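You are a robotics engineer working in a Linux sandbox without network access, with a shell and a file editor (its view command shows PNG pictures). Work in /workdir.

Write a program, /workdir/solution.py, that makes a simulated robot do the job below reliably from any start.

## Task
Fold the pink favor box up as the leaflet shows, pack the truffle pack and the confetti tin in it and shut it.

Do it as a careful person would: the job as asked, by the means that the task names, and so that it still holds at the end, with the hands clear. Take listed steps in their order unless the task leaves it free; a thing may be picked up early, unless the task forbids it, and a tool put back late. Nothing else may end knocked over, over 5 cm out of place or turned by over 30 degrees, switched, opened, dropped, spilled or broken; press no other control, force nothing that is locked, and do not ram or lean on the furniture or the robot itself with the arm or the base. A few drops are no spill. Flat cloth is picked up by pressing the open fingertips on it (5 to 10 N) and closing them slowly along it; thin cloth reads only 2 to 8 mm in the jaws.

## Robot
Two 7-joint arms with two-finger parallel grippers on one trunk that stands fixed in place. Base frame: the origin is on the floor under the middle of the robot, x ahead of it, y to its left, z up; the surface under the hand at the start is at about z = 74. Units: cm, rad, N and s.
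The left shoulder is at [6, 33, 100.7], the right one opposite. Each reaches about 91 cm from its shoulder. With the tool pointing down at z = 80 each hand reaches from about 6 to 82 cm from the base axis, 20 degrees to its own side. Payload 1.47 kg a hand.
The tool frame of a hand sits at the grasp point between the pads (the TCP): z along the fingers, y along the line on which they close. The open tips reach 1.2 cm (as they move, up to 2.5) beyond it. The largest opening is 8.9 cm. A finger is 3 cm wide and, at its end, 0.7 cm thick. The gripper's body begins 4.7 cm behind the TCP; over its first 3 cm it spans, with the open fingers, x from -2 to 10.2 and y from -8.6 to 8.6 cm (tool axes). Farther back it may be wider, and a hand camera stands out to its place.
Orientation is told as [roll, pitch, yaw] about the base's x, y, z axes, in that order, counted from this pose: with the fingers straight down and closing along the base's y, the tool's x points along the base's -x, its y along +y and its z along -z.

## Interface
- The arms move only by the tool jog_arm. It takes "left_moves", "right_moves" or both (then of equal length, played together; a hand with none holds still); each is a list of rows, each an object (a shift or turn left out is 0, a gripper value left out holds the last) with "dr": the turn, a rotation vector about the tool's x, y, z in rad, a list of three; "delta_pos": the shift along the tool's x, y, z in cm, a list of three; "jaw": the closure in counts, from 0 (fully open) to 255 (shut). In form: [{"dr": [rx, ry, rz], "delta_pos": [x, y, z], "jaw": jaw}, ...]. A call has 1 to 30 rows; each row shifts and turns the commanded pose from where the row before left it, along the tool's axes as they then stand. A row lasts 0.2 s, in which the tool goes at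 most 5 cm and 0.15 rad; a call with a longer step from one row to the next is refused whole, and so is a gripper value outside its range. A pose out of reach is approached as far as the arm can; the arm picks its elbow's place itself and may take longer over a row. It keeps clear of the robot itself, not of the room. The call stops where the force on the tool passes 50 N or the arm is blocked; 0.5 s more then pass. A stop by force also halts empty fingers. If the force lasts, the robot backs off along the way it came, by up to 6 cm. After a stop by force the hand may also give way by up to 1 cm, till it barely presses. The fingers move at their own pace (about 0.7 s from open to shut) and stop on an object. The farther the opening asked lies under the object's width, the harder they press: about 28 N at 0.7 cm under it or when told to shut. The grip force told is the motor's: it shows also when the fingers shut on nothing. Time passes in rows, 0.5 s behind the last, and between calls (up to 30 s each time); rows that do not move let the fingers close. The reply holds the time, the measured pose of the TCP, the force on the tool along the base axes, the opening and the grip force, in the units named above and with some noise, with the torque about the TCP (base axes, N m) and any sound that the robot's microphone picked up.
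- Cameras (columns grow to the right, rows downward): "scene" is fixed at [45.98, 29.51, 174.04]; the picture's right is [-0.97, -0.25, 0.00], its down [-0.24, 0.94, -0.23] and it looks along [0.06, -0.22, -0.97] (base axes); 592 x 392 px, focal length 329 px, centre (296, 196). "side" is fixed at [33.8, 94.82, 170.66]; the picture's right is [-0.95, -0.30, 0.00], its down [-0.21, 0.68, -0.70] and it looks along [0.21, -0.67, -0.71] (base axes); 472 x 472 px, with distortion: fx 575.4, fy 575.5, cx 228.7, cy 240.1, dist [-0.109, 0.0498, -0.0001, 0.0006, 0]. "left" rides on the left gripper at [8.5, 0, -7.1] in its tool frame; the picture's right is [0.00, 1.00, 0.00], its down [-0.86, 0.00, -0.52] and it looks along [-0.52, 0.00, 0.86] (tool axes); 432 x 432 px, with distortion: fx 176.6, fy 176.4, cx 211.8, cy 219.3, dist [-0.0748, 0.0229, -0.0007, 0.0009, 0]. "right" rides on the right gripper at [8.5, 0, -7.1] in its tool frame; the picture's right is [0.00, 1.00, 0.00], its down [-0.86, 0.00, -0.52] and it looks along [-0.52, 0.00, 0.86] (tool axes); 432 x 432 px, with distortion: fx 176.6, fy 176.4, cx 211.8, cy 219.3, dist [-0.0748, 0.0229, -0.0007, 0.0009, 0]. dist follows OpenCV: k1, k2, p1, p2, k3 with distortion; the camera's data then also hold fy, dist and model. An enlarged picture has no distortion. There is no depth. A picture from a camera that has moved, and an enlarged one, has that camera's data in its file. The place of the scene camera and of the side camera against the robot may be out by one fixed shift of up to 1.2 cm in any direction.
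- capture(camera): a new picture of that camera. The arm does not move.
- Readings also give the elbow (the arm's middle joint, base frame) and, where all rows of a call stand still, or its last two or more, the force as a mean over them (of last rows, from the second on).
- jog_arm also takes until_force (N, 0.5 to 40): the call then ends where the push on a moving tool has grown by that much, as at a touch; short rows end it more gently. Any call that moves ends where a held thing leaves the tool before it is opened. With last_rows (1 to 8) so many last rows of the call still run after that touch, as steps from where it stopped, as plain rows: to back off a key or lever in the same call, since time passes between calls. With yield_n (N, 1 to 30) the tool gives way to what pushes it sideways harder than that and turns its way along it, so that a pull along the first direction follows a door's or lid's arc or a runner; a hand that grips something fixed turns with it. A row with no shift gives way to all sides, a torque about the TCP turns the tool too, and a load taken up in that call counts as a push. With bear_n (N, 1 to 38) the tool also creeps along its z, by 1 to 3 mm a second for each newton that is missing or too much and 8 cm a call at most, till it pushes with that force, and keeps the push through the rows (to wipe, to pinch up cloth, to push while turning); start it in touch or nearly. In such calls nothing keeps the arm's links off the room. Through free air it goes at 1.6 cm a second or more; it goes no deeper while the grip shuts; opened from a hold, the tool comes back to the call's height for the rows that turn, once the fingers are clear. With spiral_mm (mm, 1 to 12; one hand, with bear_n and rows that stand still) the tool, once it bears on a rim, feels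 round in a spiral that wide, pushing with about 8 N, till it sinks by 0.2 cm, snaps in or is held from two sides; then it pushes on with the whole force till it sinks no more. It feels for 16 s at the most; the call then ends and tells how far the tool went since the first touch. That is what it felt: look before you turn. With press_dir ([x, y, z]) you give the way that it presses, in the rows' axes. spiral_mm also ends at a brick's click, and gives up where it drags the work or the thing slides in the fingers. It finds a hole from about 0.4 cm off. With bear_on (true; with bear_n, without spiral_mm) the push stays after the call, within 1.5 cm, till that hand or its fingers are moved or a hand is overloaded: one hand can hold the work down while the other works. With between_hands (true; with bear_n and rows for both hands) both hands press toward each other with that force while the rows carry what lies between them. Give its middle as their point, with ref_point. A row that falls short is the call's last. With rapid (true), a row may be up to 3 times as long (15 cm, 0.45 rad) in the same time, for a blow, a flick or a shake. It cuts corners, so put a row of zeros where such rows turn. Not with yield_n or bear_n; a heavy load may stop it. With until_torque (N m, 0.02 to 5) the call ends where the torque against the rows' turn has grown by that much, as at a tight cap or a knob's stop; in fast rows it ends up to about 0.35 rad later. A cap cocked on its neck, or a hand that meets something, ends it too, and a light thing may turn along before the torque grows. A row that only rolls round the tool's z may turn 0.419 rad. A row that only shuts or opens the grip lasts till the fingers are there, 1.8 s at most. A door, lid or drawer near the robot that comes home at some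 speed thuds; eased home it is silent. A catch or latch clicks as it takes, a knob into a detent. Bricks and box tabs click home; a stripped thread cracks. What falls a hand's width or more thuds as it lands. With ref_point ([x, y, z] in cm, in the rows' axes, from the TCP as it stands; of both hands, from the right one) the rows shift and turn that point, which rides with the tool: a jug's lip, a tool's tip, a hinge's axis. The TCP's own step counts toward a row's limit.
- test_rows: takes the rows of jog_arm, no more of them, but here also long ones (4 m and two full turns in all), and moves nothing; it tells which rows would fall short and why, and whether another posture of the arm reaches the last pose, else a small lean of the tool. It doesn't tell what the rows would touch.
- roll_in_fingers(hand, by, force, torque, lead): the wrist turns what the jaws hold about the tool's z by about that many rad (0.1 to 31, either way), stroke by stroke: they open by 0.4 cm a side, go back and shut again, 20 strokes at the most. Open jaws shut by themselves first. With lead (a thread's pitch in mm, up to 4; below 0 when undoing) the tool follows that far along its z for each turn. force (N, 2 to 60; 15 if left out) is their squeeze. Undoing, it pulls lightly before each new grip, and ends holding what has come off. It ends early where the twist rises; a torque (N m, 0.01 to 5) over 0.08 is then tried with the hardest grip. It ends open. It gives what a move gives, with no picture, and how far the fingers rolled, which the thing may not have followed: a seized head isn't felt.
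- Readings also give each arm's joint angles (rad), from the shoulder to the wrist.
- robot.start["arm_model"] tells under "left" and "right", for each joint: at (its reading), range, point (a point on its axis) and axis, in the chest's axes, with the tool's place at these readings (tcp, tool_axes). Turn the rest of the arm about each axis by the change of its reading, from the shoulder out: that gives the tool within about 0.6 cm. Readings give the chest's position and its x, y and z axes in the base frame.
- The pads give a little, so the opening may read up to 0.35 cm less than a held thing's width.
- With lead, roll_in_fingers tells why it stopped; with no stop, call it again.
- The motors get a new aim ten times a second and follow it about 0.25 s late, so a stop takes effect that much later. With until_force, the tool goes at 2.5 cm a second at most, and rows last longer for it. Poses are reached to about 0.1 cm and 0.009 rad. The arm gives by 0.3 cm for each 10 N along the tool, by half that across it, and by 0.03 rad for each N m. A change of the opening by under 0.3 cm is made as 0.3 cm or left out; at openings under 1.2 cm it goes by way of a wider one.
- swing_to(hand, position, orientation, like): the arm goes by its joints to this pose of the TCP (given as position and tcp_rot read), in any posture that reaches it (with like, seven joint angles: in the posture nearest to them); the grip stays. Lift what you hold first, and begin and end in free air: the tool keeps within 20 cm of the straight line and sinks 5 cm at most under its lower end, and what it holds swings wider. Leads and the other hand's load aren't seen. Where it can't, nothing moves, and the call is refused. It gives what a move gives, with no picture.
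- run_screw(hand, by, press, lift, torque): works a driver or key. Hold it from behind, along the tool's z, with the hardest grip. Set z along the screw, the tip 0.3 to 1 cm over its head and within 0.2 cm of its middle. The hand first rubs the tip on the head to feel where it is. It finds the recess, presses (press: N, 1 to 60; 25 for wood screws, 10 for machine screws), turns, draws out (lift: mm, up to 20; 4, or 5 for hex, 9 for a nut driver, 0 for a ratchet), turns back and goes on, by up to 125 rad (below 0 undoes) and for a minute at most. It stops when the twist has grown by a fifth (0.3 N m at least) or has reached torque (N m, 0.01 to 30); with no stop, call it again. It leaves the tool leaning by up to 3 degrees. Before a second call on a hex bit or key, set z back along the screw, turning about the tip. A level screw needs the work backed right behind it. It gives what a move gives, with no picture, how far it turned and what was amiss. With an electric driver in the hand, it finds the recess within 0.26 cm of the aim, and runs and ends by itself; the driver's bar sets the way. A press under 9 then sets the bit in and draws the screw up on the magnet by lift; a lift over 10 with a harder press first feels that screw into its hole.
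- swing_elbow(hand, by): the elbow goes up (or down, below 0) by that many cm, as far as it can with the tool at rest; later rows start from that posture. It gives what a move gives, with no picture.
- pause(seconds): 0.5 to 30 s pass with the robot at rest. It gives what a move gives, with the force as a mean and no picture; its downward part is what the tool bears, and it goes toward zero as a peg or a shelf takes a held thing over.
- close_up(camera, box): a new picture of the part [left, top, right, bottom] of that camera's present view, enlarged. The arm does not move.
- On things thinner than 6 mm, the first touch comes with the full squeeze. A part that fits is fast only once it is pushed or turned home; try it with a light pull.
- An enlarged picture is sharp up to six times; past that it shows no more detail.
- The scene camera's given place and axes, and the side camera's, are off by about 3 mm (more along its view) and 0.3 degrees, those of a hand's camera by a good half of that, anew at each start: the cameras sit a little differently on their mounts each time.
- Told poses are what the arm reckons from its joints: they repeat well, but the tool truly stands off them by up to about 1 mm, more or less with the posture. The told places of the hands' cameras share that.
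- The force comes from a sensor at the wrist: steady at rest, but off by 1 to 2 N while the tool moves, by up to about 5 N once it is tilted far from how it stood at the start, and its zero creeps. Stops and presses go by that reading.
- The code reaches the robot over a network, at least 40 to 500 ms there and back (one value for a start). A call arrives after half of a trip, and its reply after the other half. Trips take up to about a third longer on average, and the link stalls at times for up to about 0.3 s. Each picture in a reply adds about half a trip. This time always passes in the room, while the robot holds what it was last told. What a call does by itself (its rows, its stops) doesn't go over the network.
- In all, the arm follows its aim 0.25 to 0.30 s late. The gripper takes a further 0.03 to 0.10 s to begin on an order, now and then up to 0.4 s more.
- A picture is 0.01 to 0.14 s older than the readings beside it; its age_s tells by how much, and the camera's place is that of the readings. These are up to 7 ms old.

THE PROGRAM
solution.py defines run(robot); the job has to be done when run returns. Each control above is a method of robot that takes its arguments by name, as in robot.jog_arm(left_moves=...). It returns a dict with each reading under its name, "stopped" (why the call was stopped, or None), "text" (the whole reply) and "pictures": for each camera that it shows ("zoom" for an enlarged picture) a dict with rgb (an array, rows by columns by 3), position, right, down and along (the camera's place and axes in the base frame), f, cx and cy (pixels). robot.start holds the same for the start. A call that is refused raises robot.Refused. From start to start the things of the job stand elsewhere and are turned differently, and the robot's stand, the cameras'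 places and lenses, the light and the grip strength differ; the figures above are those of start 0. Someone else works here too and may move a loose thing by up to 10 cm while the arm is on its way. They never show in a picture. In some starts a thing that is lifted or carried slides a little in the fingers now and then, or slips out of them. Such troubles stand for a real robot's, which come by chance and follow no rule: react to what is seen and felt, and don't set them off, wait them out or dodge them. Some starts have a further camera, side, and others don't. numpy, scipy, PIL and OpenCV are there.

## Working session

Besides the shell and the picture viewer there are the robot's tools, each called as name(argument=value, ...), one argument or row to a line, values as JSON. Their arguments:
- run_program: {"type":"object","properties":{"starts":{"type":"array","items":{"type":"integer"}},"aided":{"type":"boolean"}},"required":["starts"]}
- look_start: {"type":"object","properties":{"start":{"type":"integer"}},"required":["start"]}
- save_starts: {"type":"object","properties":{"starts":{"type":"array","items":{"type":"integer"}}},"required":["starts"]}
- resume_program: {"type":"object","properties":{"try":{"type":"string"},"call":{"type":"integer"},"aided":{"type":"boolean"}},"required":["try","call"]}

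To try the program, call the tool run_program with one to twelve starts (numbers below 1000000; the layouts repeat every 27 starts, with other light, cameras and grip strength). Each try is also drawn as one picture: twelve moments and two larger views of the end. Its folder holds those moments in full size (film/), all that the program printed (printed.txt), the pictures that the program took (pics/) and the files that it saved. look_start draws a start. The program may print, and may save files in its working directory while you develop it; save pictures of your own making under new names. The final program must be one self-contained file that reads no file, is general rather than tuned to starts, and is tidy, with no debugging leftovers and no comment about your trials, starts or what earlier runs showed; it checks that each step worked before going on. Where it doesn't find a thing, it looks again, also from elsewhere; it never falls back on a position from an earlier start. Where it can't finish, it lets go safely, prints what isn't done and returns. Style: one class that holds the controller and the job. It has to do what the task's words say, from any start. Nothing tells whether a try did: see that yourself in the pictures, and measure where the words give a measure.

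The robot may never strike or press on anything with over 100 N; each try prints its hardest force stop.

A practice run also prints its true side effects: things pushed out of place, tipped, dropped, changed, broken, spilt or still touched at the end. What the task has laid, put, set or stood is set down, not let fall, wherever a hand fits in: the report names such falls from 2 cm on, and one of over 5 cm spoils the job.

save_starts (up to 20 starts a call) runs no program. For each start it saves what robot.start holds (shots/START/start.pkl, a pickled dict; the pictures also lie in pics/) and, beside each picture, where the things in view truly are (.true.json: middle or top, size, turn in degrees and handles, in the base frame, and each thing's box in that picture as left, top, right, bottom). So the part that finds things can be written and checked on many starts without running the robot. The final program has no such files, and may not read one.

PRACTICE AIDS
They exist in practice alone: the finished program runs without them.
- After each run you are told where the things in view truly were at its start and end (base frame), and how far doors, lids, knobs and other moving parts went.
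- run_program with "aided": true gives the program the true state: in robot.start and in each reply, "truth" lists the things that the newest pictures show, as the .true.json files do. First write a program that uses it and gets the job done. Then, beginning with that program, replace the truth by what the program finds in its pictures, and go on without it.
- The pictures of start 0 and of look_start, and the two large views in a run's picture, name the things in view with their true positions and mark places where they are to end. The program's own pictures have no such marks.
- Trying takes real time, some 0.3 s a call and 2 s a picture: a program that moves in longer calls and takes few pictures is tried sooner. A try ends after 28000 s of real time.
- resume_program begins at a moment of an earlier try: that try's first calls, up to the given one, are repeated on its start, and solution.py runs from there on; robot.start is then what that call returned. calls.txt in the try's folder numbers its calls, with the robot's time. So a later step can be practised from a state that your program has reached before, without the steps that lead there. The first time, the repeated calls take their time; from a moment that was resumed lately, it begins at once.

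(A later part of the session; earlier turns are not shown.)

```bash
cd /workdir && cat src/sight.py
```

```text
    # Seeing the box

    def picture(self, camera):
        return self.prepared(camera, self.note(self.robot.capture(camera=camera))['pictures'][camera])

    @staticmethod
    def prepared(camera, picture):
        rgb = cv2.GaussianBlur(np.asarray(picture['rgb'], np.float32), (0, 0), 0.6)
        return {**picture, 'camera': camera, 'rgb': rgb, 'position': np.array(picture['position'], float),
                'axes': np.array([picture['right'], picture['down'], picture['along']], float).T}

    def mounted(self, picture, mount=None):
        """The picture with its camera's place corrected for how it sits on its mount."""
        mount = self.mounts[picture['camera']] if mount is None else mount
        return {**picture, 'position': picture['position'] + picture['axes'] @ mount[:3],
                'axes': picture['axes'] @ Rot.from_rotvec(mount[3:], degrees=True).as_matrix()}

    def top_view(self, picture, height):
        rows, columns = np.indices(MAP_SHAPE) / MAP_SCALE
        points = np.stack([rows + MAP_CORNER[0], columns + MAP_CORNER[1], np.full(MAP_SHAPE, self.table + height)], -1)
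        return sample(picture['rgb'], project(self.mounted(picture), points)[0])

    @staticmethod
    def pinkness(rgb, glare=0.06):
        """Red and blue over green, against the brightness; overexposed red adds as much as glare says."""
        r, g, b = np.moveaxis(rgb, -1, 0)
        return (0.8 * r + 0.2 * np.minimum(b, r) - g) / (r + g + 30) + glare * np.clip((r - 238) / 14, 0, 1)

    def placings(self, pose, folds):
        """For each panel, the rotation and shift that take its flat points to the base frame."""
        level, placings = (box_axes(pose[2]), np.array([pose[0], pose[1], self.table])), {}
        for name, (parent, outline, azimuth) in PANELS.items():
            spin = Rot.from_rotvec(heading(azimuth - 90) * folds[name], degrees=True).as_matrix()
            rotation, shift = placings.get(parent, level)
            placings[name] = rotation @ spin, shift + rotation @ (outline[0] - spin @ outline[0])
        return placings

    def surface(self):
        """Base-frame points along the edges of all panels."""
        return np.concatenate([dense(PANELS[name][1]) @ rotation.T + shift
                               for name, (rotation, shift) in self.placings(self.box, self.folds).items()])

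    def faces(self, picture, placings):
        """For each panel, the flat outline of the face that it turns to the camera, and that face's pixels."""
        faces = {}
        for name, (rotation, shift) in placings.items():
            outline = PANELS[name][1]
            outline = outline + BOARD * UP * np.sign((picture['position'] - shift - rotation @ outline[0]) @ rotation[:, 2])
            outline = dense(outline)
            faces[name] = outline, *project(picture, outline @ rotation.T + shift)
        return faces

    def contour(self, picture, placings, reach):
        """Points on the model's silhouette, each with the nearest place across it where the picture's pink ends."""
        picture = self.mounted(picture)
        faces = self.faces(picture, placings)
        cover = painted([pixels for _, pixels, _ in faces.values()], picture['rgb'].shape[:2]).astype(np.float32)
        names = np.concatenate([[name] * len(face[0]) for name, face in faces.items()])
        flat, pixels, depth = (np.concatenate(part) for part in zip(*faces.values()))
        before, after = (np.concatenate([unit(k * (np.roll(p, -k, 0) - p)) for _, p, _ in faces.values()]) for k in (-1, 1))
        normal = after[:, ::-1] * (1, -1)
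        size = depth / picture['f']
        probe = np.maximum(0.45 / size, 2.0)[:, None, None] * normal[:, None] * [[-1], [1]]
        inner, outer = sample(cover, pixels[:, None] + probe).T
        normal *= np.sign(inner - outer)[:, None]
        keep = (np.abs(inner - outer) > 0.9) & ((before * after).sum(1) > 0.97) & (depth > 4)
        if not keep.any():
            return None
        names, flat, pixels, normal, size = (a[keep] for a in (names, flat, pixels, normal, size))

        span = np.maximum(reach / size, 2.0)
        steps = np.linspace(-1, 1, 61) * (span + 3)[:, None]
        colours = sample(picture['rgb'], pixels[:, None] + steps[..., None] * normal[:, None])
        lag = np.ceil(2.2 / (steps[:, 1] - steps[:, 0])).astype(int)[:, None]
        rows, columns = np.indices(steps.shape)
        inside, outside = colours[rows, np.maximum(columns - lag, 0)], colours[rows, np.minimum(columns + lag, 60)]
        level = ((colours - (inside + outside) / 2) * unit(inside - outside)).sum(-1)
        paler = self.pinkness(outside) < 0.6 * self.pinkness(inside) - 0.02
        darker = (outside[..., 0] < 0.8 * inside[..., 0]) & (reach < 0.7)
        falls = ((level > 0) & (np.roll(level, -1, 1) <= 0) & (np.abs(steps) < span[:, None]) & (paler | darker)
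                 & (np.linalg.norm(inside - outside, axis=-1) > 25) & (self.pinkness(inside) > 0.025))
        nearest = np.where(falls, np.abs(steps), np.inf).argmin(1)
        rows = np.flatnonzero(falls.any(1))
        a, b = level[rows, nearest[rows]], level[rows, nearest[rows] + 1]
        offset = steps[rows, nearest[rows]] + a / (a - b) * (steps[rows, 1] - steps[rows, 0])
        return {'names': names[rows], 'flat': flat[rows], 'normal': normal[rows], 'size': size[rows],
                'seen': pixels[rows] + offset[:, None] * normal[rows], 'asked': len(names)}

    def fit(self, pictures, loose=(), reaches=(1.2, 0.8, 0.5, 0.3), calibrate=False):
        """Match the model's pose, its loose folds and, if asked, the mounts; gives the share of the silhouette met."""
        cameras = sorted({picture['camera'] for picture in pictures}) if calibrate else []
        prior = np.r_[self.box, [self.folds[name] for name in loose], np.zeros(6 * len(cameras))]
        spread = np.r_[1.0, 1.0, 3.0, [10.0] * len(loose),
                       [v for camera in cameras for v in [0.2 if camera in HANDS else 0.8] * 3 + [0.25] * 3]]

        def unpack(values):
            folds = {**self.folds, **dict(zip(loose, values[3:]))}
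            return values[:3], folds, {**self.mounts, **dict(zip(cameras, values[3 + len(loose):].reshape(-1, 6)))}

        def misses(values):
            pose, folds, mounts = unpack(values)
            placings, result = self.placings(pose, folds), []
            for picture, found in matches:
                points = found['flat'].copy()
                for name, rows in found['rows'].items():
                    points[rows] = points[rows] @ placings[name][0].T + placings[name][1]
                pixels = project(self.mounted(picture, mounts[picture['camera']]), points)[0]
                result.append(((pixels - found['seen']) * found['normal']).sum(1) * found['size'])
            return np.concatenate(result)

        values = prior.copy()
        for reach in reaches:
            pose, folds, self.mounts = unpack(values)
            matches = [(picture, self.contour(picture, self.placings(pose, folds), reach)) for picture in pictures]
            matches = [(picture, found) for picture, found in matches if found and len(found['names'])]
            if sum(len(found['names']) for _, found in matches) < 25:
                return 0.0
            for _, found in matches:
                found['rows'] = {name: found['names'] == name for name in set(found['names'])}
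            noise = 3 * np.hypot(0.05, 0.4 * np.concatenate([found['size'] for _, found in matches]))
            for _ in range(3):
                miss = misses(values)
                slopes = np.stack([(misses(values + 0.01 * e) - miss) / 0.01 for e in np.eye(len(values))], 1)
                weight = 1 / (1 + (miss / (0.4 * reach)) ** 2) ** 2 / noise ** 2
                firmness = slopes.T @ (slopes * weight[:, None]) + np.diag(spread ** -2.0)
                values = values - np.linalg.solve(firmness, slopes.T @ (weight * miss) + (values - prior) / spread ** 2)
        pose, self.folds, self.mounts = unpack(values)
        self.set_frame(pose)
        return (np.abs(misses(values)) < max(0.6 * reaches[-1], 0.3)).sum() / sum(found['asked'] for _, found in matches)

    def gauge(self, picture, name):
        """Set one fold to the angle, near or far from the expected one, at which the model best covers the pink."""
        picture = self.mounted(picture)
        rgb = picture['rgb']
        pink = np.clip((self.pinkness(rgb, 0.0) - 0.015) / 0.03, -1.0 * (rgb[..., 0] < 245), 1) * (rgb.max(-1) > 45)
        pixel_area = (np.linalg.norm(picture['position'] - self.origin) / picture['f']) ** 2

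        def merit(angle):
            faces = self.faces(picture, self.placings(self.box, {**self.folds, name: angle}))
            cover = painted([pixels for _, pixels, _ in faces.values()], pink.shape)
            return (cover * pink).sum() * pixel_area - 0.06 * abs(angle - self.folds[name])
        self.folds[name] = max([self.folds[name], *range(-48 * ('ear' in name.split()), 111, 6)], key=merit)

    def search(self, picture, yaws):
        """Find the box anywhere in the top view by its pink footprint."""
        height = 3.0 if any(self.folds.values()) else 0.3
        pink = np.nan_to_num(self.pinkness(self.top_view(picture, height)))
        score = np.clip((pink - 0.045) / 0.02, -1, 1).astype(np.float32)[::2, ::2]
        best = -np.inf, None
        for yaw in yaws:
            placings = self.placings((0, 0, yaw), self.folds)
            outlines = [(PANELS[name][1] @ rotation.T + shift)[:, 1::-1] for name, (rotation, shift) in placings.items()]
            shape = painted([(outline + 33) * MAP_SCALE / 2 for outline in outlines], (33 * MAP_SCALE + 1,) * 2)
            rim = cv2.dilate(shape, np.ones((7, 7), np.uint8)) - shape
            match = cv2.filter2D(score, -1, (shape - 1.0 * rim).astype(np.float32), borderType=cv2.BORDER_CONSTANT)
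            cell = np.unravel_index(match.argmax(), match.shape)
            best = max(best, (match.max(), (*(MAP_CORNER + np.array(cell) * 2 / MAP_SCALE), yaw)))
        self.set_frame(best[1])

    def look(self, hand, point, height, camera=0.0, lean=10.0):
        """A picture by the hand's camera from straight above a box point."""
        attitude = stance(camera, camera + 180, lean)
        tips = np.array([*point[:2], height]) - attitude @ (8.5, 0.0, -7.1 - tip_reach(0.0))
        self.travel(hand, self.place(tips, attitude))
        self.wait(0.5)
        return self.picture(hand)

    def overviews(self):
        """Pictures of the whole table, one after the other: by the scene camera, then by each hand."""
        for hand in HANDS:
            self.stand_by(hand)
        yield self.picture('scene')
        for hand, y in zip(HANDS, (18.0, -18.0)):
            picture = self.look(hand, self.local(np.array([50.0, y, 0.0])), 40, self.azimuth(0.0), 30)
            self.stand_by(hand)
            yield picture

    def find_box(self, yaws):
        former = self.box
        for picture in self.overviews():
            self.search(picture, yaws)
            if self.fit([picture], reaches=(2.5, 2.0, 1.2, 0.8, 0.5)) > 0.45:
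                return picture
        self.set_frame(former)
        raise Trouble('the box was not found')

    def locate(self, hand, loose=(), above=(0, 4), height=30, lean=10):
        """Look at the box and measure its pose and the loose folds; search for it where it has moved."""
        former, raw = (self.box, dict(self.folds)), not self.mounts[hand].any()
        for attempt in range(3):
            picture = self.look(hand, np.add(above, (-3 * (attempt == 2), 0)), height, lean=lean)
            for searched in (False, True):
                if searched:
                    self.search(picture, former[0][2] + np.arange(-40, 41, 4.0))
                self.fit([picture], reaches=(2.0, 1.2, 0.8))
                for name in loose:
                    if name != 'base':
                        self.gauge(picture, name)
                if self.fit([picture], loose, calibrate=raw) > (0.45 if self.touch else 0.55):
                    if self.touch and np.linalg.norm((self.box - former[0]) * (1, 1, 0.25)) > 2.5:
                        raise Trouble('the box has moved')
                    return picture
                self.set_frame(former[0])
                self.folds = dict(former[1])
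            if attempt == 0 and not self.touch:
                self.find_box(former[0][2] + np.arange(-60, 61, 4.0))
                former = self.box, former[1]
        raise Trouble('the box does not look as it should')
```

```bash
cd /workdir && cat src/room.py
```

```text
    # Seeing the table and the items

    def shade(self, picture, height):
        """The cells of the top view at this height in which the picture shows the box."""
        eye = self.mounted(picture)['position']
        outlines = [PANELS[name][1] @ rotation.T + shift
                    for name, (rotation, shift) in self.placings(self.box, self.folds).items()]
        return painted([cells(eye + (outline - eye) * (eye[2] - self.table - height) / (eye[2] - outline[:, 2:]))
                        for outline in outlines]) > 0

    def contrast(self, picture, height):
        """Top views of how unlike the bare table the picture is (from about 1 on: something else) and how much lighter."""
        around = spaced(self.shade(picture, 0.0))
        flat = np.log(self.top_view(picture, 0.0) + 10)
        bare = (self.bare if self.bare.any() else around < 6) & (around > 1) & np.isfinite(flat[..., 0])
        if bare.sum() < 500:
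            return np.full((2, *MAP_SHAPE), np.nan)
        tones = flat[bare]
        tones = tones[tones[:, 1] - tones[:, 0] >= np.percentile(tones[:, 1] - tones[:, 0], 30)]
        tone = np.log(self.top_view(picture, height) + 10) - np.median(tones, 0)
        light = tone.mean(-1)
        tint = np.linalg.norm(tone - light[..., None], axis=-1)
        return np.hypot(tint / 0.09, np.maximum(light / 0.45, -light)), light

    def ground(self, middle):
        """How high the box's floor or open lid lies under a base-frame place; 0 beside them."""
        x, y, _ = self.local(np.array([*middle, 0]))
        rise = max(y - BACK_CREASE[1], 0) * np.tan(np.radians(np.clip(self.folds['back'], 0, 40)))
        return FLOOR + rise if abs(x) < 8.5 and -6.5 < y < 24 else 0.0

    def spot(self, picture, name, height=0.0):
        """Whether the picture shows an item lying at this height, and the likeliest place and turn for it."""
        top = height + ITEMS[name][2]
        rgb = np.nan_to_num(self.top_view(picture, top))
        r, g, b = np.moveaxis(rgb / (rgb.sum(-1, keepdims=True) + 45), -1, 0)
        shade, redness = self.shade(picture, top), r - g - np.abs(b - g) / 2
        unlike, lighter = np.nan_to_num(self.contrast(picture, top))
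        thing = np.clip((lighter - 0.25) / 0.35 if name == TIN else (unlike - 0.7) / 0.6, 0, 1)
        thing *= 1 - (spaced(shade) < 1) * np.clip(redness / 0.02, 0, 1)
        inside = (spaced(~shade) > 0.7) & rgb.any(-1)
        if height and inside.any():
            thing[inside] = np.clip(2.5 - redness[inside] / np.median(redness[inside]) / 0.3, 0, 1)
            if name == TIN:
                yellow = np.clip((g - b - np.median((g - b)[inside]) - 0.003) / 0.008, 0, 1)
                glare = (rgb[..., 1] > 240) & ~self.outline(TRUFFLE, 0.3)
                thing[inside] *= np.maximum(yellow, glare)[inside]
        best, size = (-np.inf,), (16 * MAP_SCALE + 1,) * 2
        for yaw in np.arange(-90, 90, 180 if name == TIN else 6):
            core, body, gap, outer = (painted([(footprint(name, yaw, margin)[:, 1::-1] + 8) * MAP_SCALE], size)
                                      for margin in (-0.7, -0.1, 0.2, 1.0))
            core, brim, body, around = (mask / mask.sum() for mask in (core, body - core, body, outer - gap))
            colour = cv2.filter2D(g - b, -1, 3 * (brim - core) if name == TIN else around - body)
            match = cv2.filter2D(thing, -1, body - around) + np.minimum(6 * colour, 0.35)
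            best = max(best, (match.max(), np.unravel_index(match.argmax(), MAP_SHAPE), yaw))
        score, middle, yaw = best[0], MAP_CORNER + np.array(best[1]) / MAP_SCALE, best[2]
        for _ in range(3):
            moments = cv2.moments(thing * painted([cells(footprint(name, yaw, 0.4)[:, :2] + middle)]))
            middle = MAP_CORNER + np.array([moments['m01'], moments['m10']]) / max(moments['m00'], 1) / MAP_SCALE
            yaw = np.degrees(np.arctan2(2 * moments['mu11'], moments['mu02'] - moments['mu20'])) / 2
        return score > (0.95 if name == TIN else 0.75), middle, 0.0 if name == TIN else yaw

    def outline(self, name, margin=0.0):
        """The cells that an item takes where it was last seen."""
        return painted([cells(footprint(name, yaw, margin)[:, :2] + middle)
                        for item, (middle, yaw) in self.items.items() if item == name]) > 0

    def chart(self, picture):
        """Add to the map of the bare table what this picture shows of it, or what only the box and the items hide."""
        plain = ndimage.binary_opening(self.contrast(picture, 0.0)[0] < 1.0, iterations=2)
        hidden = spaced(self.shade(picture, 0.0)) < 1.0
        for name in self.items:
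            hidden |= self.outline(name, 1.5)
        x, y = np.indices(MAP_SHAPE) / MAP_SCALE + MAP_CORNER[:, None, None]
        if not self.bare.any():
            ahead = np.abs(y - self.box[1]) < 28
            self.edge = x[np.argmax((plain & ahead).sum(1) > 0.6 * (~hidden & ahead).sum(1) + 10), 0]
            band = (x > self.edge + 2) & (x < self.edge + 32)
            self.end = y[0, np.flatnonzero((plain & band).sum(0) > 0.6 * (~hidden & band).sum(0) + 10)[-1]]
        patches = ndimage.label((self.bare | plain | hidden) & (x > self.edge) & (y < self.end))[0]
        self.bare = patches == np.bincount(patches[patches > 0]).argmax()

    def clearance(self):
        """For each cell, how far off the nearest of the other things on the table stands."""
        x, y = np.indices(MAP_SHAPE) / MAP_SCALE + MAP_CORNER[:, None, None]
        things = ndimage.binary_opening(~self.bare & (x > self.edge + 2.5) & (y < self.end - 2.5), iterations=2)
        return spaced(things) - spaced(~things) - 0.7

    def nearer_hand(self, point=None):
        """The hand on whose side a base-frame point, or else the box, lies; the other is taken out of its way."""
        left = (self.world((0, 4, 0)) if point is None else point)[1] > 0
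        self.stand_by(HANDS[int(left)])
        return HANDS[int(not left)]

    def find(self, name):
        """Look closely at an item where it was last seen, else search for it; gives the hand that is over it."""
        def guesses():
            if name in self.items:
                yield self.items[name][0]
            for picture in self.overviews():
                yield self.spot(picture, name)[1]
        for middle in guesses():
            for _ in range(2):
                hand = self.nearer_hand(middle)
                middle = np.clip(middle, (self.edge, -55), (82, 55))
                picture = self.look(hand, self.local(np.array([*middle, 0])), 26, self.azimuth(0.0), 20)
                seen, *self.items[name] = self.spot(picture, name, self.ground(middle))
                if not seen:
                    del self.items[name]
                    break
                if np.linalg.norm(self.items[name][0] - middle) < 3:
                    self.chart(picture)
                    return hand
                middle = self.items[name][0]
        raise Trouble(f'the {name} was not found')

    def survey(self):
        """Find the blank and the items, and map the table."""
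        overview = self.find_box(np.arange(-178, 180, 4.0))
        near = self.locate(self.nearer_hand())
        self.fit([overview, near], reaches=(2.0, 1.2, 0.8, 0.5), calibrate=True)
        for name in ITEMS:
            seen, *place = self.spot(overview, name)
            if seen:
                self.items[name] = place
        self.chart(overview)
        for name in ITEMS:
            self.find(name)
```

```bash
cd /workdir && cat src/job.py | head -420
```

```text
    # Moving the items

    def room(self, clearance, waypoint):
        """How far the gripper's low parts keep from the other things on the table."""
        position, rotation, width = waypoint
        points = position + (HULL + HULL_SPREAD * width / 2 + tip_reach(width) * UP) @ rotation.T
        column, row = cells(points[points[:, 2] < self.table + TALL]).T
        return ndimage.map_coordinates(clearance, [row, column], order=0, mode='nearest').min(initial=10.0)

    def overlap(self, waypoint):
        """How far the box's edges reach into the space that the fingers take on their way to a waypoint."""
        position, rotation, width = waypoint
        x, y, z = ((self.surface() - position) @ rotation).T
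        depth = np.minimum(tip_reach(width) - z, 4.5)
        return np.minimum(width / 2 + 1 + 0.7 * depth - np.abs(y), 2.4 - np.abs(x))[depth > 0.6].max(initial=0.0)

    def within_reach(self, hand, waypoint):
        position, rotation, _ = waypoint
        wrist = self.wrist(hand, position, rotation)[:2]
        return np.linalg.norm(wrist) < REACH and unit(wrist) @ unit(rotation[:2, 0]) > -0.8

    def grip(self, middle, yaw, grasp, height, width):
        """Waypoint for a grasp of an item that lies at this base-frame place and height, the camera toward its yaw."""
        along, lean = grasp
        camera = self.azimuth(yaw)
        point = self.local(np.array([*middle, self.table + height])) + along * heading(camera)
        depth = max(0.9 - 0.01 * abs(lean), 0.25 + 1.6 * abs(np.sin(np.radians(lean))))
        return self.place(point + depth * UP, stance(camera, camera + 180, lean), width)

    def best_grasp(self, hand, name):
        """The camera's azimuth, and the offset and lean, that leave the gripper room and are least awkward."""
        (middle, yaw), clearance, options = self.items[name], self.clearance(), []
        grasps = [(0.0, lean) for lean in (0, 15)]
        if name == TRUFFLE:
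            grasps += [(-way * 3.5, way * lean) for way in (1, -1) for lean in (-15, 0, 15, 30)]
        for camera in yaw + np.array((0, 180) if name == TRUFFLE else (0, -45, 45, -90, 90)):
            for grasp in grasps:
                waypoint = self.grip(middle, camera, grasp, self.ground(middle), ITEMS[name][1] + 1.4)
                awkward = 0.7 * abs(np.sign(grasp[0])) + 0.008 * abs(grasp[1] - 12) - 0.05 * heading(camera)[0]
                if self.within_reach(hand, waypoint):
                    room = min(self.room(clearance, waypoint), 1.8 - self.overlap(waypoint))
                    options.append((room - awkward, camera, grasp))
        if not options or max(options)[0] < -1.5:
            raise Trouble(f'the {name} cannot be reached')
        return max(options)[1:]

    def take(self, hand, name, camera, grasp):
        middle, width = self.items[name][0], ITEMS[name][1]
        height = self.ground(middle)
        self.travel(hand, self.grip(middle, camera, grasp, height, width + 1.4))
        self.move({hand: self.grip(middle, camera, grasp, height + 3.0, width + 1.4)}, step=2.5)
        self.wait(0.5)
        picture = self.picture(hand)
        seen, now, _ = self.spot(picture, name, height)
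        *aside, above = picture['position'] - (*middle, self.table + height)
        if seen and np.linalg.norm(now - middle) > 0.6 + 1.5 * np.linalg.norm(aside) / above:
            self.items[name][0] = now
            raise Trouble(f'the {name} has moved')
        if self.move({hand: self.grip(middle, camera, grasp, height, width + 1.4)}, step=0.4, until_force=4):
            raise Trouble(f'the fingers met something beside the {name}')
        for squeeze in (0.25, 0.6):
            self.move({hand: self.shifted(hand, width=width - squeeze)}, step=0.3)
            self.wait(0.5)
            if self.holds(hand, name, 3.5):
                return
        raise Trouble(f'the {name} is not in the fingers')

    def holds(self, hand, name, force=1.5):
        return self.reading[hand + '_grip_force'] > force and abs(self.opening(hand) - ITEMS[name][1]) < 0.7

    def carry(self, hand, name, camera, grasp, middle, yaw):
        """Take the held item to a place, no higher than need be, and set it down unless something stands there."""
        width, start, height = self.width[hand], self.items[name][0], self.ground(middle)
        yaw = camera + (yaw - camera + 180) % 360 - 180
        way = list(zip(np.linspace(start, middle, 12), np.linspace(camera, yaw, 12)))
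        clearance = self.clearance()
        rooms = [self.room(clearance, self.grip(*place, grasp, 1.0, width)) for place in way]
        others = [np.c_[self.items[other][0][None], self.table + 2] for other in self.items if other != name]
        points = np.concatenate([self.surface(), *others])
        beside = np.min([np.linalg.norm(points[:, :2] - place, axis=1) for place, _ in way], 0) < 9
        lift = points[beside, 2].max(initial=self.table) - self.table + 1.2
        lift = max(lift, TALL * (min(rooms) < min(rooms[0], 1) - 0.2))
        try:
            self.move({hand: self.grip(start, camera, grasp, lift, width)}, step=1.0, carrying=True)
            self.move({hand: [self.grip(*place, grasp, lift, width) for place in way]}, step=2.5, carrying=True)
        finally:
            self.items[name][0] = self.world(self.aimed_tip(hand))[:2]
        if not self.holds(hand, name):
            raise Trouble(f'the {name} has slipped')
        self.items[name] = [np.array(middle), yaw]
        self.move({hand: self.grip(middle, yaw, grasp, height - 0.5, width)}, step=0.4, carrying=True, until_force=3)
        if self.aimed_tip(hand)[2] > height + 4:
            return False
        self.move({hand: self.shifted(hand, width=ITEMS[name][1] + 1.0)}, step=0.3)
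        self.wait(0.5)
        self.move({hand: self.shifted(hand, 2.5 * UP)}, step=1.0)
        self.rise(hand)
        return True

    def bring(self, hand, name, camera, grasp, middle, yaw):
        """Take an item and set it down at a place; if that is blocked, put it back."""
        self.take(hand, name, camera, grasp)
        start = self.items[name][0]
        if not self.carry(hand, name, camera, grasp, middle, yaw):
            self.carry(hand, name, self.items[name][1], grasp, start, camera)
            raise Trouble(f'the place for the {name} is blocked')

    def park(self, name, *zones):
        """Put an item on the nearest free spot that lies outside the first of these zones that leaves one."""
        hand = self.find(name)
        camera, grasp = self.best_grasp(hand, name)
        clearance, length = self.clearance(), ITEMS[name][0] - ITEMS[name][1]
        others = np.any([~self.bare, *(self.outline(other, 5.0) for other in self.items if other != name)], 0)
        for zone in zones:
            space = ndimage.minimum_filter1d(spaced(others | zone), int(length * MAP_SCALE) + 1, axis=0)
            spots = MAP_CORNER + np.argwhere(space[::4, ::4] > ITEMS[name][1] / 2 + 1.2) * 4 / MAP_SCALE
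            for spot in spots[np.argsort(np.linalg.norm(spots - self.items[name][0], axis=1))]:
                waypoints = [self.grip(spot, 0.0, way, 0.0, ITEMS[name][1] + 1.4) for way in (grasp, (0.0, 15))]
                if all(self.within_reach(hand, w) and self.room(clearance, w) > 1.8 for w in waypoints):
                    return self.bring(hand, name, camera, grasp, spot, 0.0)
        raise Trouble(f'there is no room for the {name}')

    # Laying the blank out

    def best_pose(self):
        """Square to the robot, within reach, with room for the hands; the near side wholly on the table or well off it."""
        yaw = 90 - 90 * self.mirror
        x = self.edge + 16.6 if self.edge + 16.6 < FARTHEST else min(self.edge + 9.8, FARTHEST)
        clearance = self.clearance()

        def cost(y):
            air = self.zone((x, y, yaw), [rectangle(-7, 11, -33.5, 45)])
            beyond = y + (32.5 if self.mirror > 0 else 22.5) - self.end
            return abs(y) + 10 * max(-clearance[air].min(), 0) + 10 * max(beyond, 0)
        return np.array([x, min(np.arange(-15.0, 15.1), key=cost), yaw])

    def lack(self):
        """The shift and turn that would bring the blank to its best pose."""
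        lack = self.best_pose() - self.box
        return np.array([*lack[:2], (lack[2] + 180) % 360 - 180])

    @staticmethod
    def zone(pose, outlines):
        return painted([cells(outline @ box_axes(pose[2]).T + (*pose[:2], 0)) for outline in outlines]) > 0

    def lay_out(self):
        """Bring the blank to its best pose, and the items out of its way and the hands'."""
        flat = [outline for _, outline, _ in PANELS.values()]
        self.survey()
        for _ in range(10):
            lack = self.lack()
            there = np.all(np.abs(lack) < (0.7, 1.2, 2.5))
            sweep = spaced(np.any([self.zone(self.box + t * lack, flat) for t in np.linspace(0, 1.1, 9)], 0)) < 1.5
            work = spaced(self.zone(self.box + lack, [*flat, rectangle(-1, 1, 29, 33)])) < 3.5
            for name in ITEMS:
                if (self.outline(name) & (work if there else sweep)).any():
                    self.park(name, sweep | (spaced(work) < 1), sweep)
            if there:
                return self.calibrate()
            self.locate(self.nearer_hand())
            self.drag(lack * min(1.15, 11 / np.linalg.norm(lack * (1, 1, 0.25))))
            self.stand_by(self.fore)
            self.chart(self.locate(self.aft))
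        raise Trouble('the blank would not slide into place')

    def drag(self, by):
        """Slide and turn the blank under the fingertips of both hands."""
        spots = {self.fore: (np.array([-1.0, -9.0, 0]), stance(-60, -140, 15)),
                 self.aft: (np.array([-1.0, 17.0, 0]), stance(60, 140, 15))}
        for hand, (spot, attitude) in spots.items():
            self.travel(hand, self.place(spot, attitude))
        self.move({hand: self.place(spot + 1.6 * UP, attitude) for hand, (spot, attitude) in spots.items()})
        wishes = {hand: self.force(hand) + 8 * UP for hand in spots}
        self.move({hand: self.place(spot + 0.3 * UP, attitude) for hand, (spot, attitude) in spots.items()}, step=0.4)
        self.steer(wishes)
        spots = {hand: (self.aimed_tip(hand), attitude) for hand, (_, attitude) in spots.items()}
        paths, start = {hand: [] for hand in spots}, self.box
        for t in np.linspace(0, 1, 7)[1:]:
            self.set_frame(start + t * by)
            for hand, (spot, attitude) in spots.items():
                paths[hand].append(self.place(spot, attitude))
        self.move(paths, step=1.0)
        self.move({hand: self.shifted(hand, 0.8 * UP) for hand in spots}, step=0.3)
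        self.move({hand: self.shifted(hand, (TRAVEL - 1) * UP) for hand in spots})
        self.set_frame(start + 0.85 * by)

    def calibrate(self):
        """Learn how the hands' cameras sit from views of the flat blank with the wrists turned different ways."""
        pictures = []
        for hand, other in ((self.aft, self.fore), (self.fore, self.aft)):
            self.stand_by(other)
            pictures += [self.look(hand, (0, 4), 30, camera, 0.0) for camera in (-70, 0, 70)]
        if self.fit(pictures, calibrate=True) < 0.55:
            raise Trouble('the blank has moved')

    # Folding

    def hold(self, hand, spot, toward, lean=50, force=25, height=0.0):
        """Press the shut fingertips on a spot, the hand leant out of the way."""
        attitude = stance(toward + 180, toward, lean)
        spot = np.array([*spot, height])
        self.travel(hand, self.place(spot + 5 * heading(toward), attitude))
        self.move({hand: self.place(spot + 9 * UP + 2.5 * heading(toward), attitude)})
        if self.move({hand: self.place(spot + (1.4 + 1.6 * np.sin(np.radians(lean))) * UP, attitude)}, until_force=9):
            raise Trouble('something is in the way of the fingers')
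        free = self.force(hand)
        if not self.move({hand: self.place(spot - 0.5 * UP, attitude)}, step=0.25, until_force=3):
            raise Trouble('the fingers found nothing to press on')
        self.touch[hand] = self.shifted(hand, 0.3 * UP)
        self.steer({hand: free + force * UP}, give=0.05)

    def unhold(self, hand):
        self.move({hand: self.touch.pop(hand)}, step=0.3)
        self.move({hand: self.shifted(hand, 0.6 * UP)}, step=0.3)
        self.rise(hand)

    def hook(self, hand, hinge, azimuth, length, camera, angle, curl=0.0, narrow=False):
        """Carry a flat panel's edge up by friction on a pad; once it stays off the table, take it again from below.

        Where the pad feels no edge, the panel may stand ajar already: the finger then sweeps up from under it."""
        out = heading(azimuth)
        overhangs = self.world(hinge + length * out)[0] < self.edge - 1.0
        low, width, lean = (-0.15, 4.3, 8) if narrow else (-0.9, OPEN, 12) if overhangs else (-0.15, OPEN, 2.5)
        directions = np.array([out] if overhangs else [out, UP])

        def at(radius, height):
            return self.place(hinge + radius * out + height * UP, stance(camera, azimuth, lean), width, out)

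        def arc(degrees):
            radius, a = start @ out - curl * min(degrees / 26, 1.0), np.radians(degrees)
            return at(radius * np.cos(a), start[2] * np.cos(a) + radius * np.sin(a))
        self.travel(hand, at(length + 0.8, 0))
        raised = False
        for _ in range(4):
            self.move({hand: at(length + 0.8, 0.8)})
            free = self.force(hand)
            self.move({hand: [at(length + 0.8, low), at(length - 0.15, low)]}, step=0.25)
            push = (4.8 if raised else 8.0) * out + 2.5 * UP
            self.steer({hand: directions @ (free + push)}, directions, tolerance=1.0, give=0.035)
            start = self.aimed_tip(hand, out) - hinge
            self.move({hand: arc(30 / length)}, step=0.12)
            self.move({hand: [arc(a) for a in np.linspace(30 / length, 26, 5)[1:]]}, step=0.6)
            held = (self.force(hand) - free) @ out > 1.5
            if held and raised:
                self.move({hand: [arc(a) for a in np.linspace(26, angle, 6)[1:]]}, step=0.8)
                return at
            raised = raised or held
            self.move({hand: at(length + 0.8, length * 0.4)}, step=1.0)
        start = (length - 0.5) * out + 0.45 * UP
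        self.move({hand: [at(length + 0.8, 0.45), *(arc(a) for a in np.linspace(0, angle, 12))]}, step=0.5)
        return at

    def crease(self, hand, name):
        """Bend a panel past upright and let it spring back, each time farther, till it rests at the least angle."""
        _, outline, azimuth = PANELS[name]
        out, camera = heading(azimuth), 0 if name == 'flap' else 90
        length = np.ptp(outline @ out)
        least, peak, farthest, dwell, along, tilt, outward = CREASES[name]
        hinge = (outline[0] @ out) * out + (0, along, 0)
        radius = length - 1.6
        loose = [name, *(panel for panel in PANELS if PANELS[panel][0] == name)]

        def slant(degrees):
            return heading(degrees)[0] * out + heading(degrees)[1] * UP

        def attitude(lean):
            return turn('x', -tilt) @ stance(camera, azimuth, lean)

        def behind(point):
            return self.place(hinge + point, attitude(3 if name in SIDES else min(outward, 12)), 3.0, out)

        def above(reach, height):
            return self.place(hinge + reach * out + height * UP, attitude(0))

        def press(degrees):
            return self.against(hinge + BOARD * UP + radius * slant(degrees), slant(degrees - 90),
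                                attitude(np.interp(degrees, (70, 160), (0, outward))))
        for _ in range(4):
            rest = self.folds[name]
            if rest >= least:
                return
            if rest < 55:
                self.hook(hand, hinge - (0, 0.9 * (name in WINGS), 0), azimuth, length, camera, 42, narrow=name not in SIDES)
                self.move({hand: [behind(radius * slant(a) + BOARD * (out + UP)) for a in (60, 80, 100, 70)]}, step=0.8)
                self.move({hand: [behind((0.7 * length + 0.9) * out + (length + z) * UP) for z in (0, 2.5)]}, step=1.5)
                rest = 48
            else:
                self.travel(hand, above(length, 0))
            clear = length * heading(rest)[0] + 1.9
            self.move({hand: [above(clear, length + 2.5), above(clear, radius * heading(rest)[1])]}, step=1.5)
            self.move({hand: [press(a) for a in np.linspace(rest + 15, peak, 10)]}, step=0.8)
            self.insist(hand, press(peak))
            self.wait(dwell)
            self.move({hand: [press(a) for a in np.linspace(peak, 70, 6)[1:]] + [above(3.0, length)]}, step=1.5)
            self.folds[name] = 0.58 * peak
            self.locate(hand, loose, above=(0, 2 if name in SIDES else 17))
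            peak = min(peak + np.clip((least + 3 - self.folds[name]) / 0.6, 0, 12), farthest)
        if self.folds[name] < least - 5:
            raise Trouble(f'the {name} does not stay up')

    def fold_sides(self):
        self.stand_by(self.fore)
        self.locate(self.aft, SIDES)
        if max(self.folds.values()) < 15 and np.any(np.abs(self.lack()) > (1.5, 3.0, 6.0)):
            self.lay_out()
        self.hold(self.fore, (0, -5), -90)
        self.locate(self.aft, SIDES)
        for name in SIDES:
            self.crease(self.aft, name)
        self.stand_by(self.aft)
        self.unhold(self.fore)

    def fold_ear(self, hand, side, end, rest):
        """Take an ear loosely between the pads from above and turn it round its crease."""
        hinge = np.array([side * 8.9, end * 6.35, 2.8])

        def at(degrees, width=1.0, lift=0.0):
            degrees *= side * end
            return self.place(hinge + 4.6 * heading(90 * end + degrees) + lift * UP,
                              stance(degrees - 90 * end * side), width)
        rest = max(rest, -35)
        self.travel(hand, at(rest, 5.5, 5))
        self.move({hand: [at(rest, 5.5, 5), at(rest, 5.5)]}, step=2)
        self.move({hand: at(rest)}, step=0.6)
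        self.move({hand: [at(a) for a in np.linspace(rest, 148, 23)[1:]]})
        self.wait(3)
        self.move({hand: [*(at(a) for a in np.linspace(148, 80, 12)[1:]), at(80, 2.5), at(80, 2.5, 9)]})

    def fold_ears(self):
        for hand, holder, name, end in ((self.aft, self.fore, 'back', 1), (self.fore, self.aft, 'front', -1)):
            ears = {f'far {name} ear': 1, f'near {name} ear': -1}
            self.stand_by(hand)
            self.hold(holder, (3, -15 * end), -90 * end, lean=35, force=12)
            for attempt in range(3):
                self.locate(hand, [*SIDES, *ears], above=(0, 2 * end))
                todo = [ear for ear in ears if ear not in self.bent or self.folds[ear] < 45]
                if not todo:
                    break
                if attempt == 2:
                    raise Trouble('an ear does not stay in')
                for ear in todo:
                    self.fold_ear(hand, ears[ear], end, min(self.folds[ear], 15 if ear in self.bent else -10))
                    self.folds[ear] = 82.0
                    self.bent.add(ear)
            self.unhold(holder)

    def right_side(self, hand, side):
        """Nudge a side a little past upright, so that it comes to rest as straight as it can."""
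        def at(x, height):
            return self.place((side * x, -2.5, height), stance(-90, 90 - 90 * side, 2.5), 4.0, heading(90 - 90 * side))
        self.travel(hand, at(10.6, 4.6))
        self.move({hand: at(10.6, 4.6)})
        self.move({hand: at(8.45, 4.6)}, step=0.4)
        self.wait(4)
        self.move({hand: at(10.4, 4.6)}, step=0.5)

    def roll_front(self, hand):
        """Push the front wall upright, lay the inner wall over it and pinch the two together."""
        inward = heading(90)

        def span(y, height, width, lean, finger=-inward):
            return self.place((0, y, height), stance(0, -90, lean), width, finger)

        def poke(pivot, radius, angle, lean):
            _, y, z = pivot + radius * ray(180 - angle) + BOARD * ray(270 - angle) + 0.62 * ray(180 + lean)
            return span(y, z, 0.0, lean)
        self.travel(hand, span(-20, 0, 0.0, 45))
        self.move({hand: [span(-20, 7, 0.0, 45), span(-17, 3.2, 0.0, 45)]})
        self.move({hand: [poke((0, -6.67, BOARD), 4.8, a, 55) for a in np.linspace(24, 87, 7)]}, step=0.8)
        over = [poke((0, -6.6, 5.9), 4.0, 98, 40)]
        over += [poke((0, -6.5, 5.95), 4.1, *angles) for angles in ((115, 35), (135, 25), (150, 15), (163, 4))]
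        self.move({hand: over + [span(-2.7, 7.1, 6.5, 3, inward), span(-2.7, 7.0, 6.5, 27, inward)]}, step=0.6, twist=0.07)
        self.move({hand: [span(*s) for s in ((-6.95, 4.5, 4.8, 27), (-6.95, 3.6, 4.2, 20), (-6.95, 3.3, 3.7, 12),
                                             (-6.9, 2.4, 2.9, 4), (-6.9, 0.95, 2.7, 0))]}, step=0.5, twist=0.07)
        self.move({hand: self.place((0, -5.9, 1.05), stance(0))}, step=0.6)
        for _ in range(5):
            self.move({hand: self.shifted(hand, (0, -0.15, 0.12))}, step=0.15)
            if self.opening(hand) < 1.2:
                break
        pinched = 0.4 < self.opening(hand) < 1.2
        self.move({hand: self.place((0, -6.3, 1.5), stance(0), 3.0)}, step=0.6)
        self.move({hand: self.place((0, -6.3, 9.0), stance(0), 3.0)}, step=2)
        if not pinched:
            raise Trouble('the inner wall did not come down')

    def fold_front(self):
        fore, aft = self.fore, self.aft
        self.stand_by(fore)
        self.hold(aft, (0, 4.5), 90, lean=58)
        for attempt in range(4):
            self.locate(fore, [*SIDES, 'front', 'inner'], above=(0, -3))
            if self.folds['front'] > 15:
                break
            if attempt == 3:
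                raise Trouble('the front wall does not lift')
            at = self.hook(fore, np.array([0, -6.67, 0]), -90, 11.78, 0, angle=50, curl=0.7)
            self.move({fore: [at(5.0, 8.8), at(2.5, 9.3), at(0.8, 9.3)]}, step=0.8)
            self.move({fore: [at(5.0, 9.0), at(10.5, 7)]}, step=2)
            self.folds.update(front=25.0, rim=15.0, inner=15.0)
        for side in (1, -1):
            self.right_side(fore, side)
        self.roll_front(fore)
        self.folds.update({name: 90.0 for name in PANELS if 'front' in name or name in (*SIDES, 'rim', 'inner')})
        self.unhold(aft)

    def lock_front(self):
        """Press on the front wall's top till the tabs click into their slots, and pinch it again where they don't."""
        self.stand_by(self.aft)
        for x, force in ((0.0, 20), (4.7, 25), (-4.7, 25)):
            self.locate(self.fore)
            self.hold(self.fore, (x, -6.9), -90, lean=25, force=force, height=5.9)
            self.unhold(self.fore)
            if self.clicks >= 2:
                return
        self.rock_tray(0)
        raise Trouble('the tabs have not clicked')

    def rock_tray(self, degrees):
        """Pinch the front wall and rock the tray about the back crease, so that the lid comes to rest off the table."""
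```

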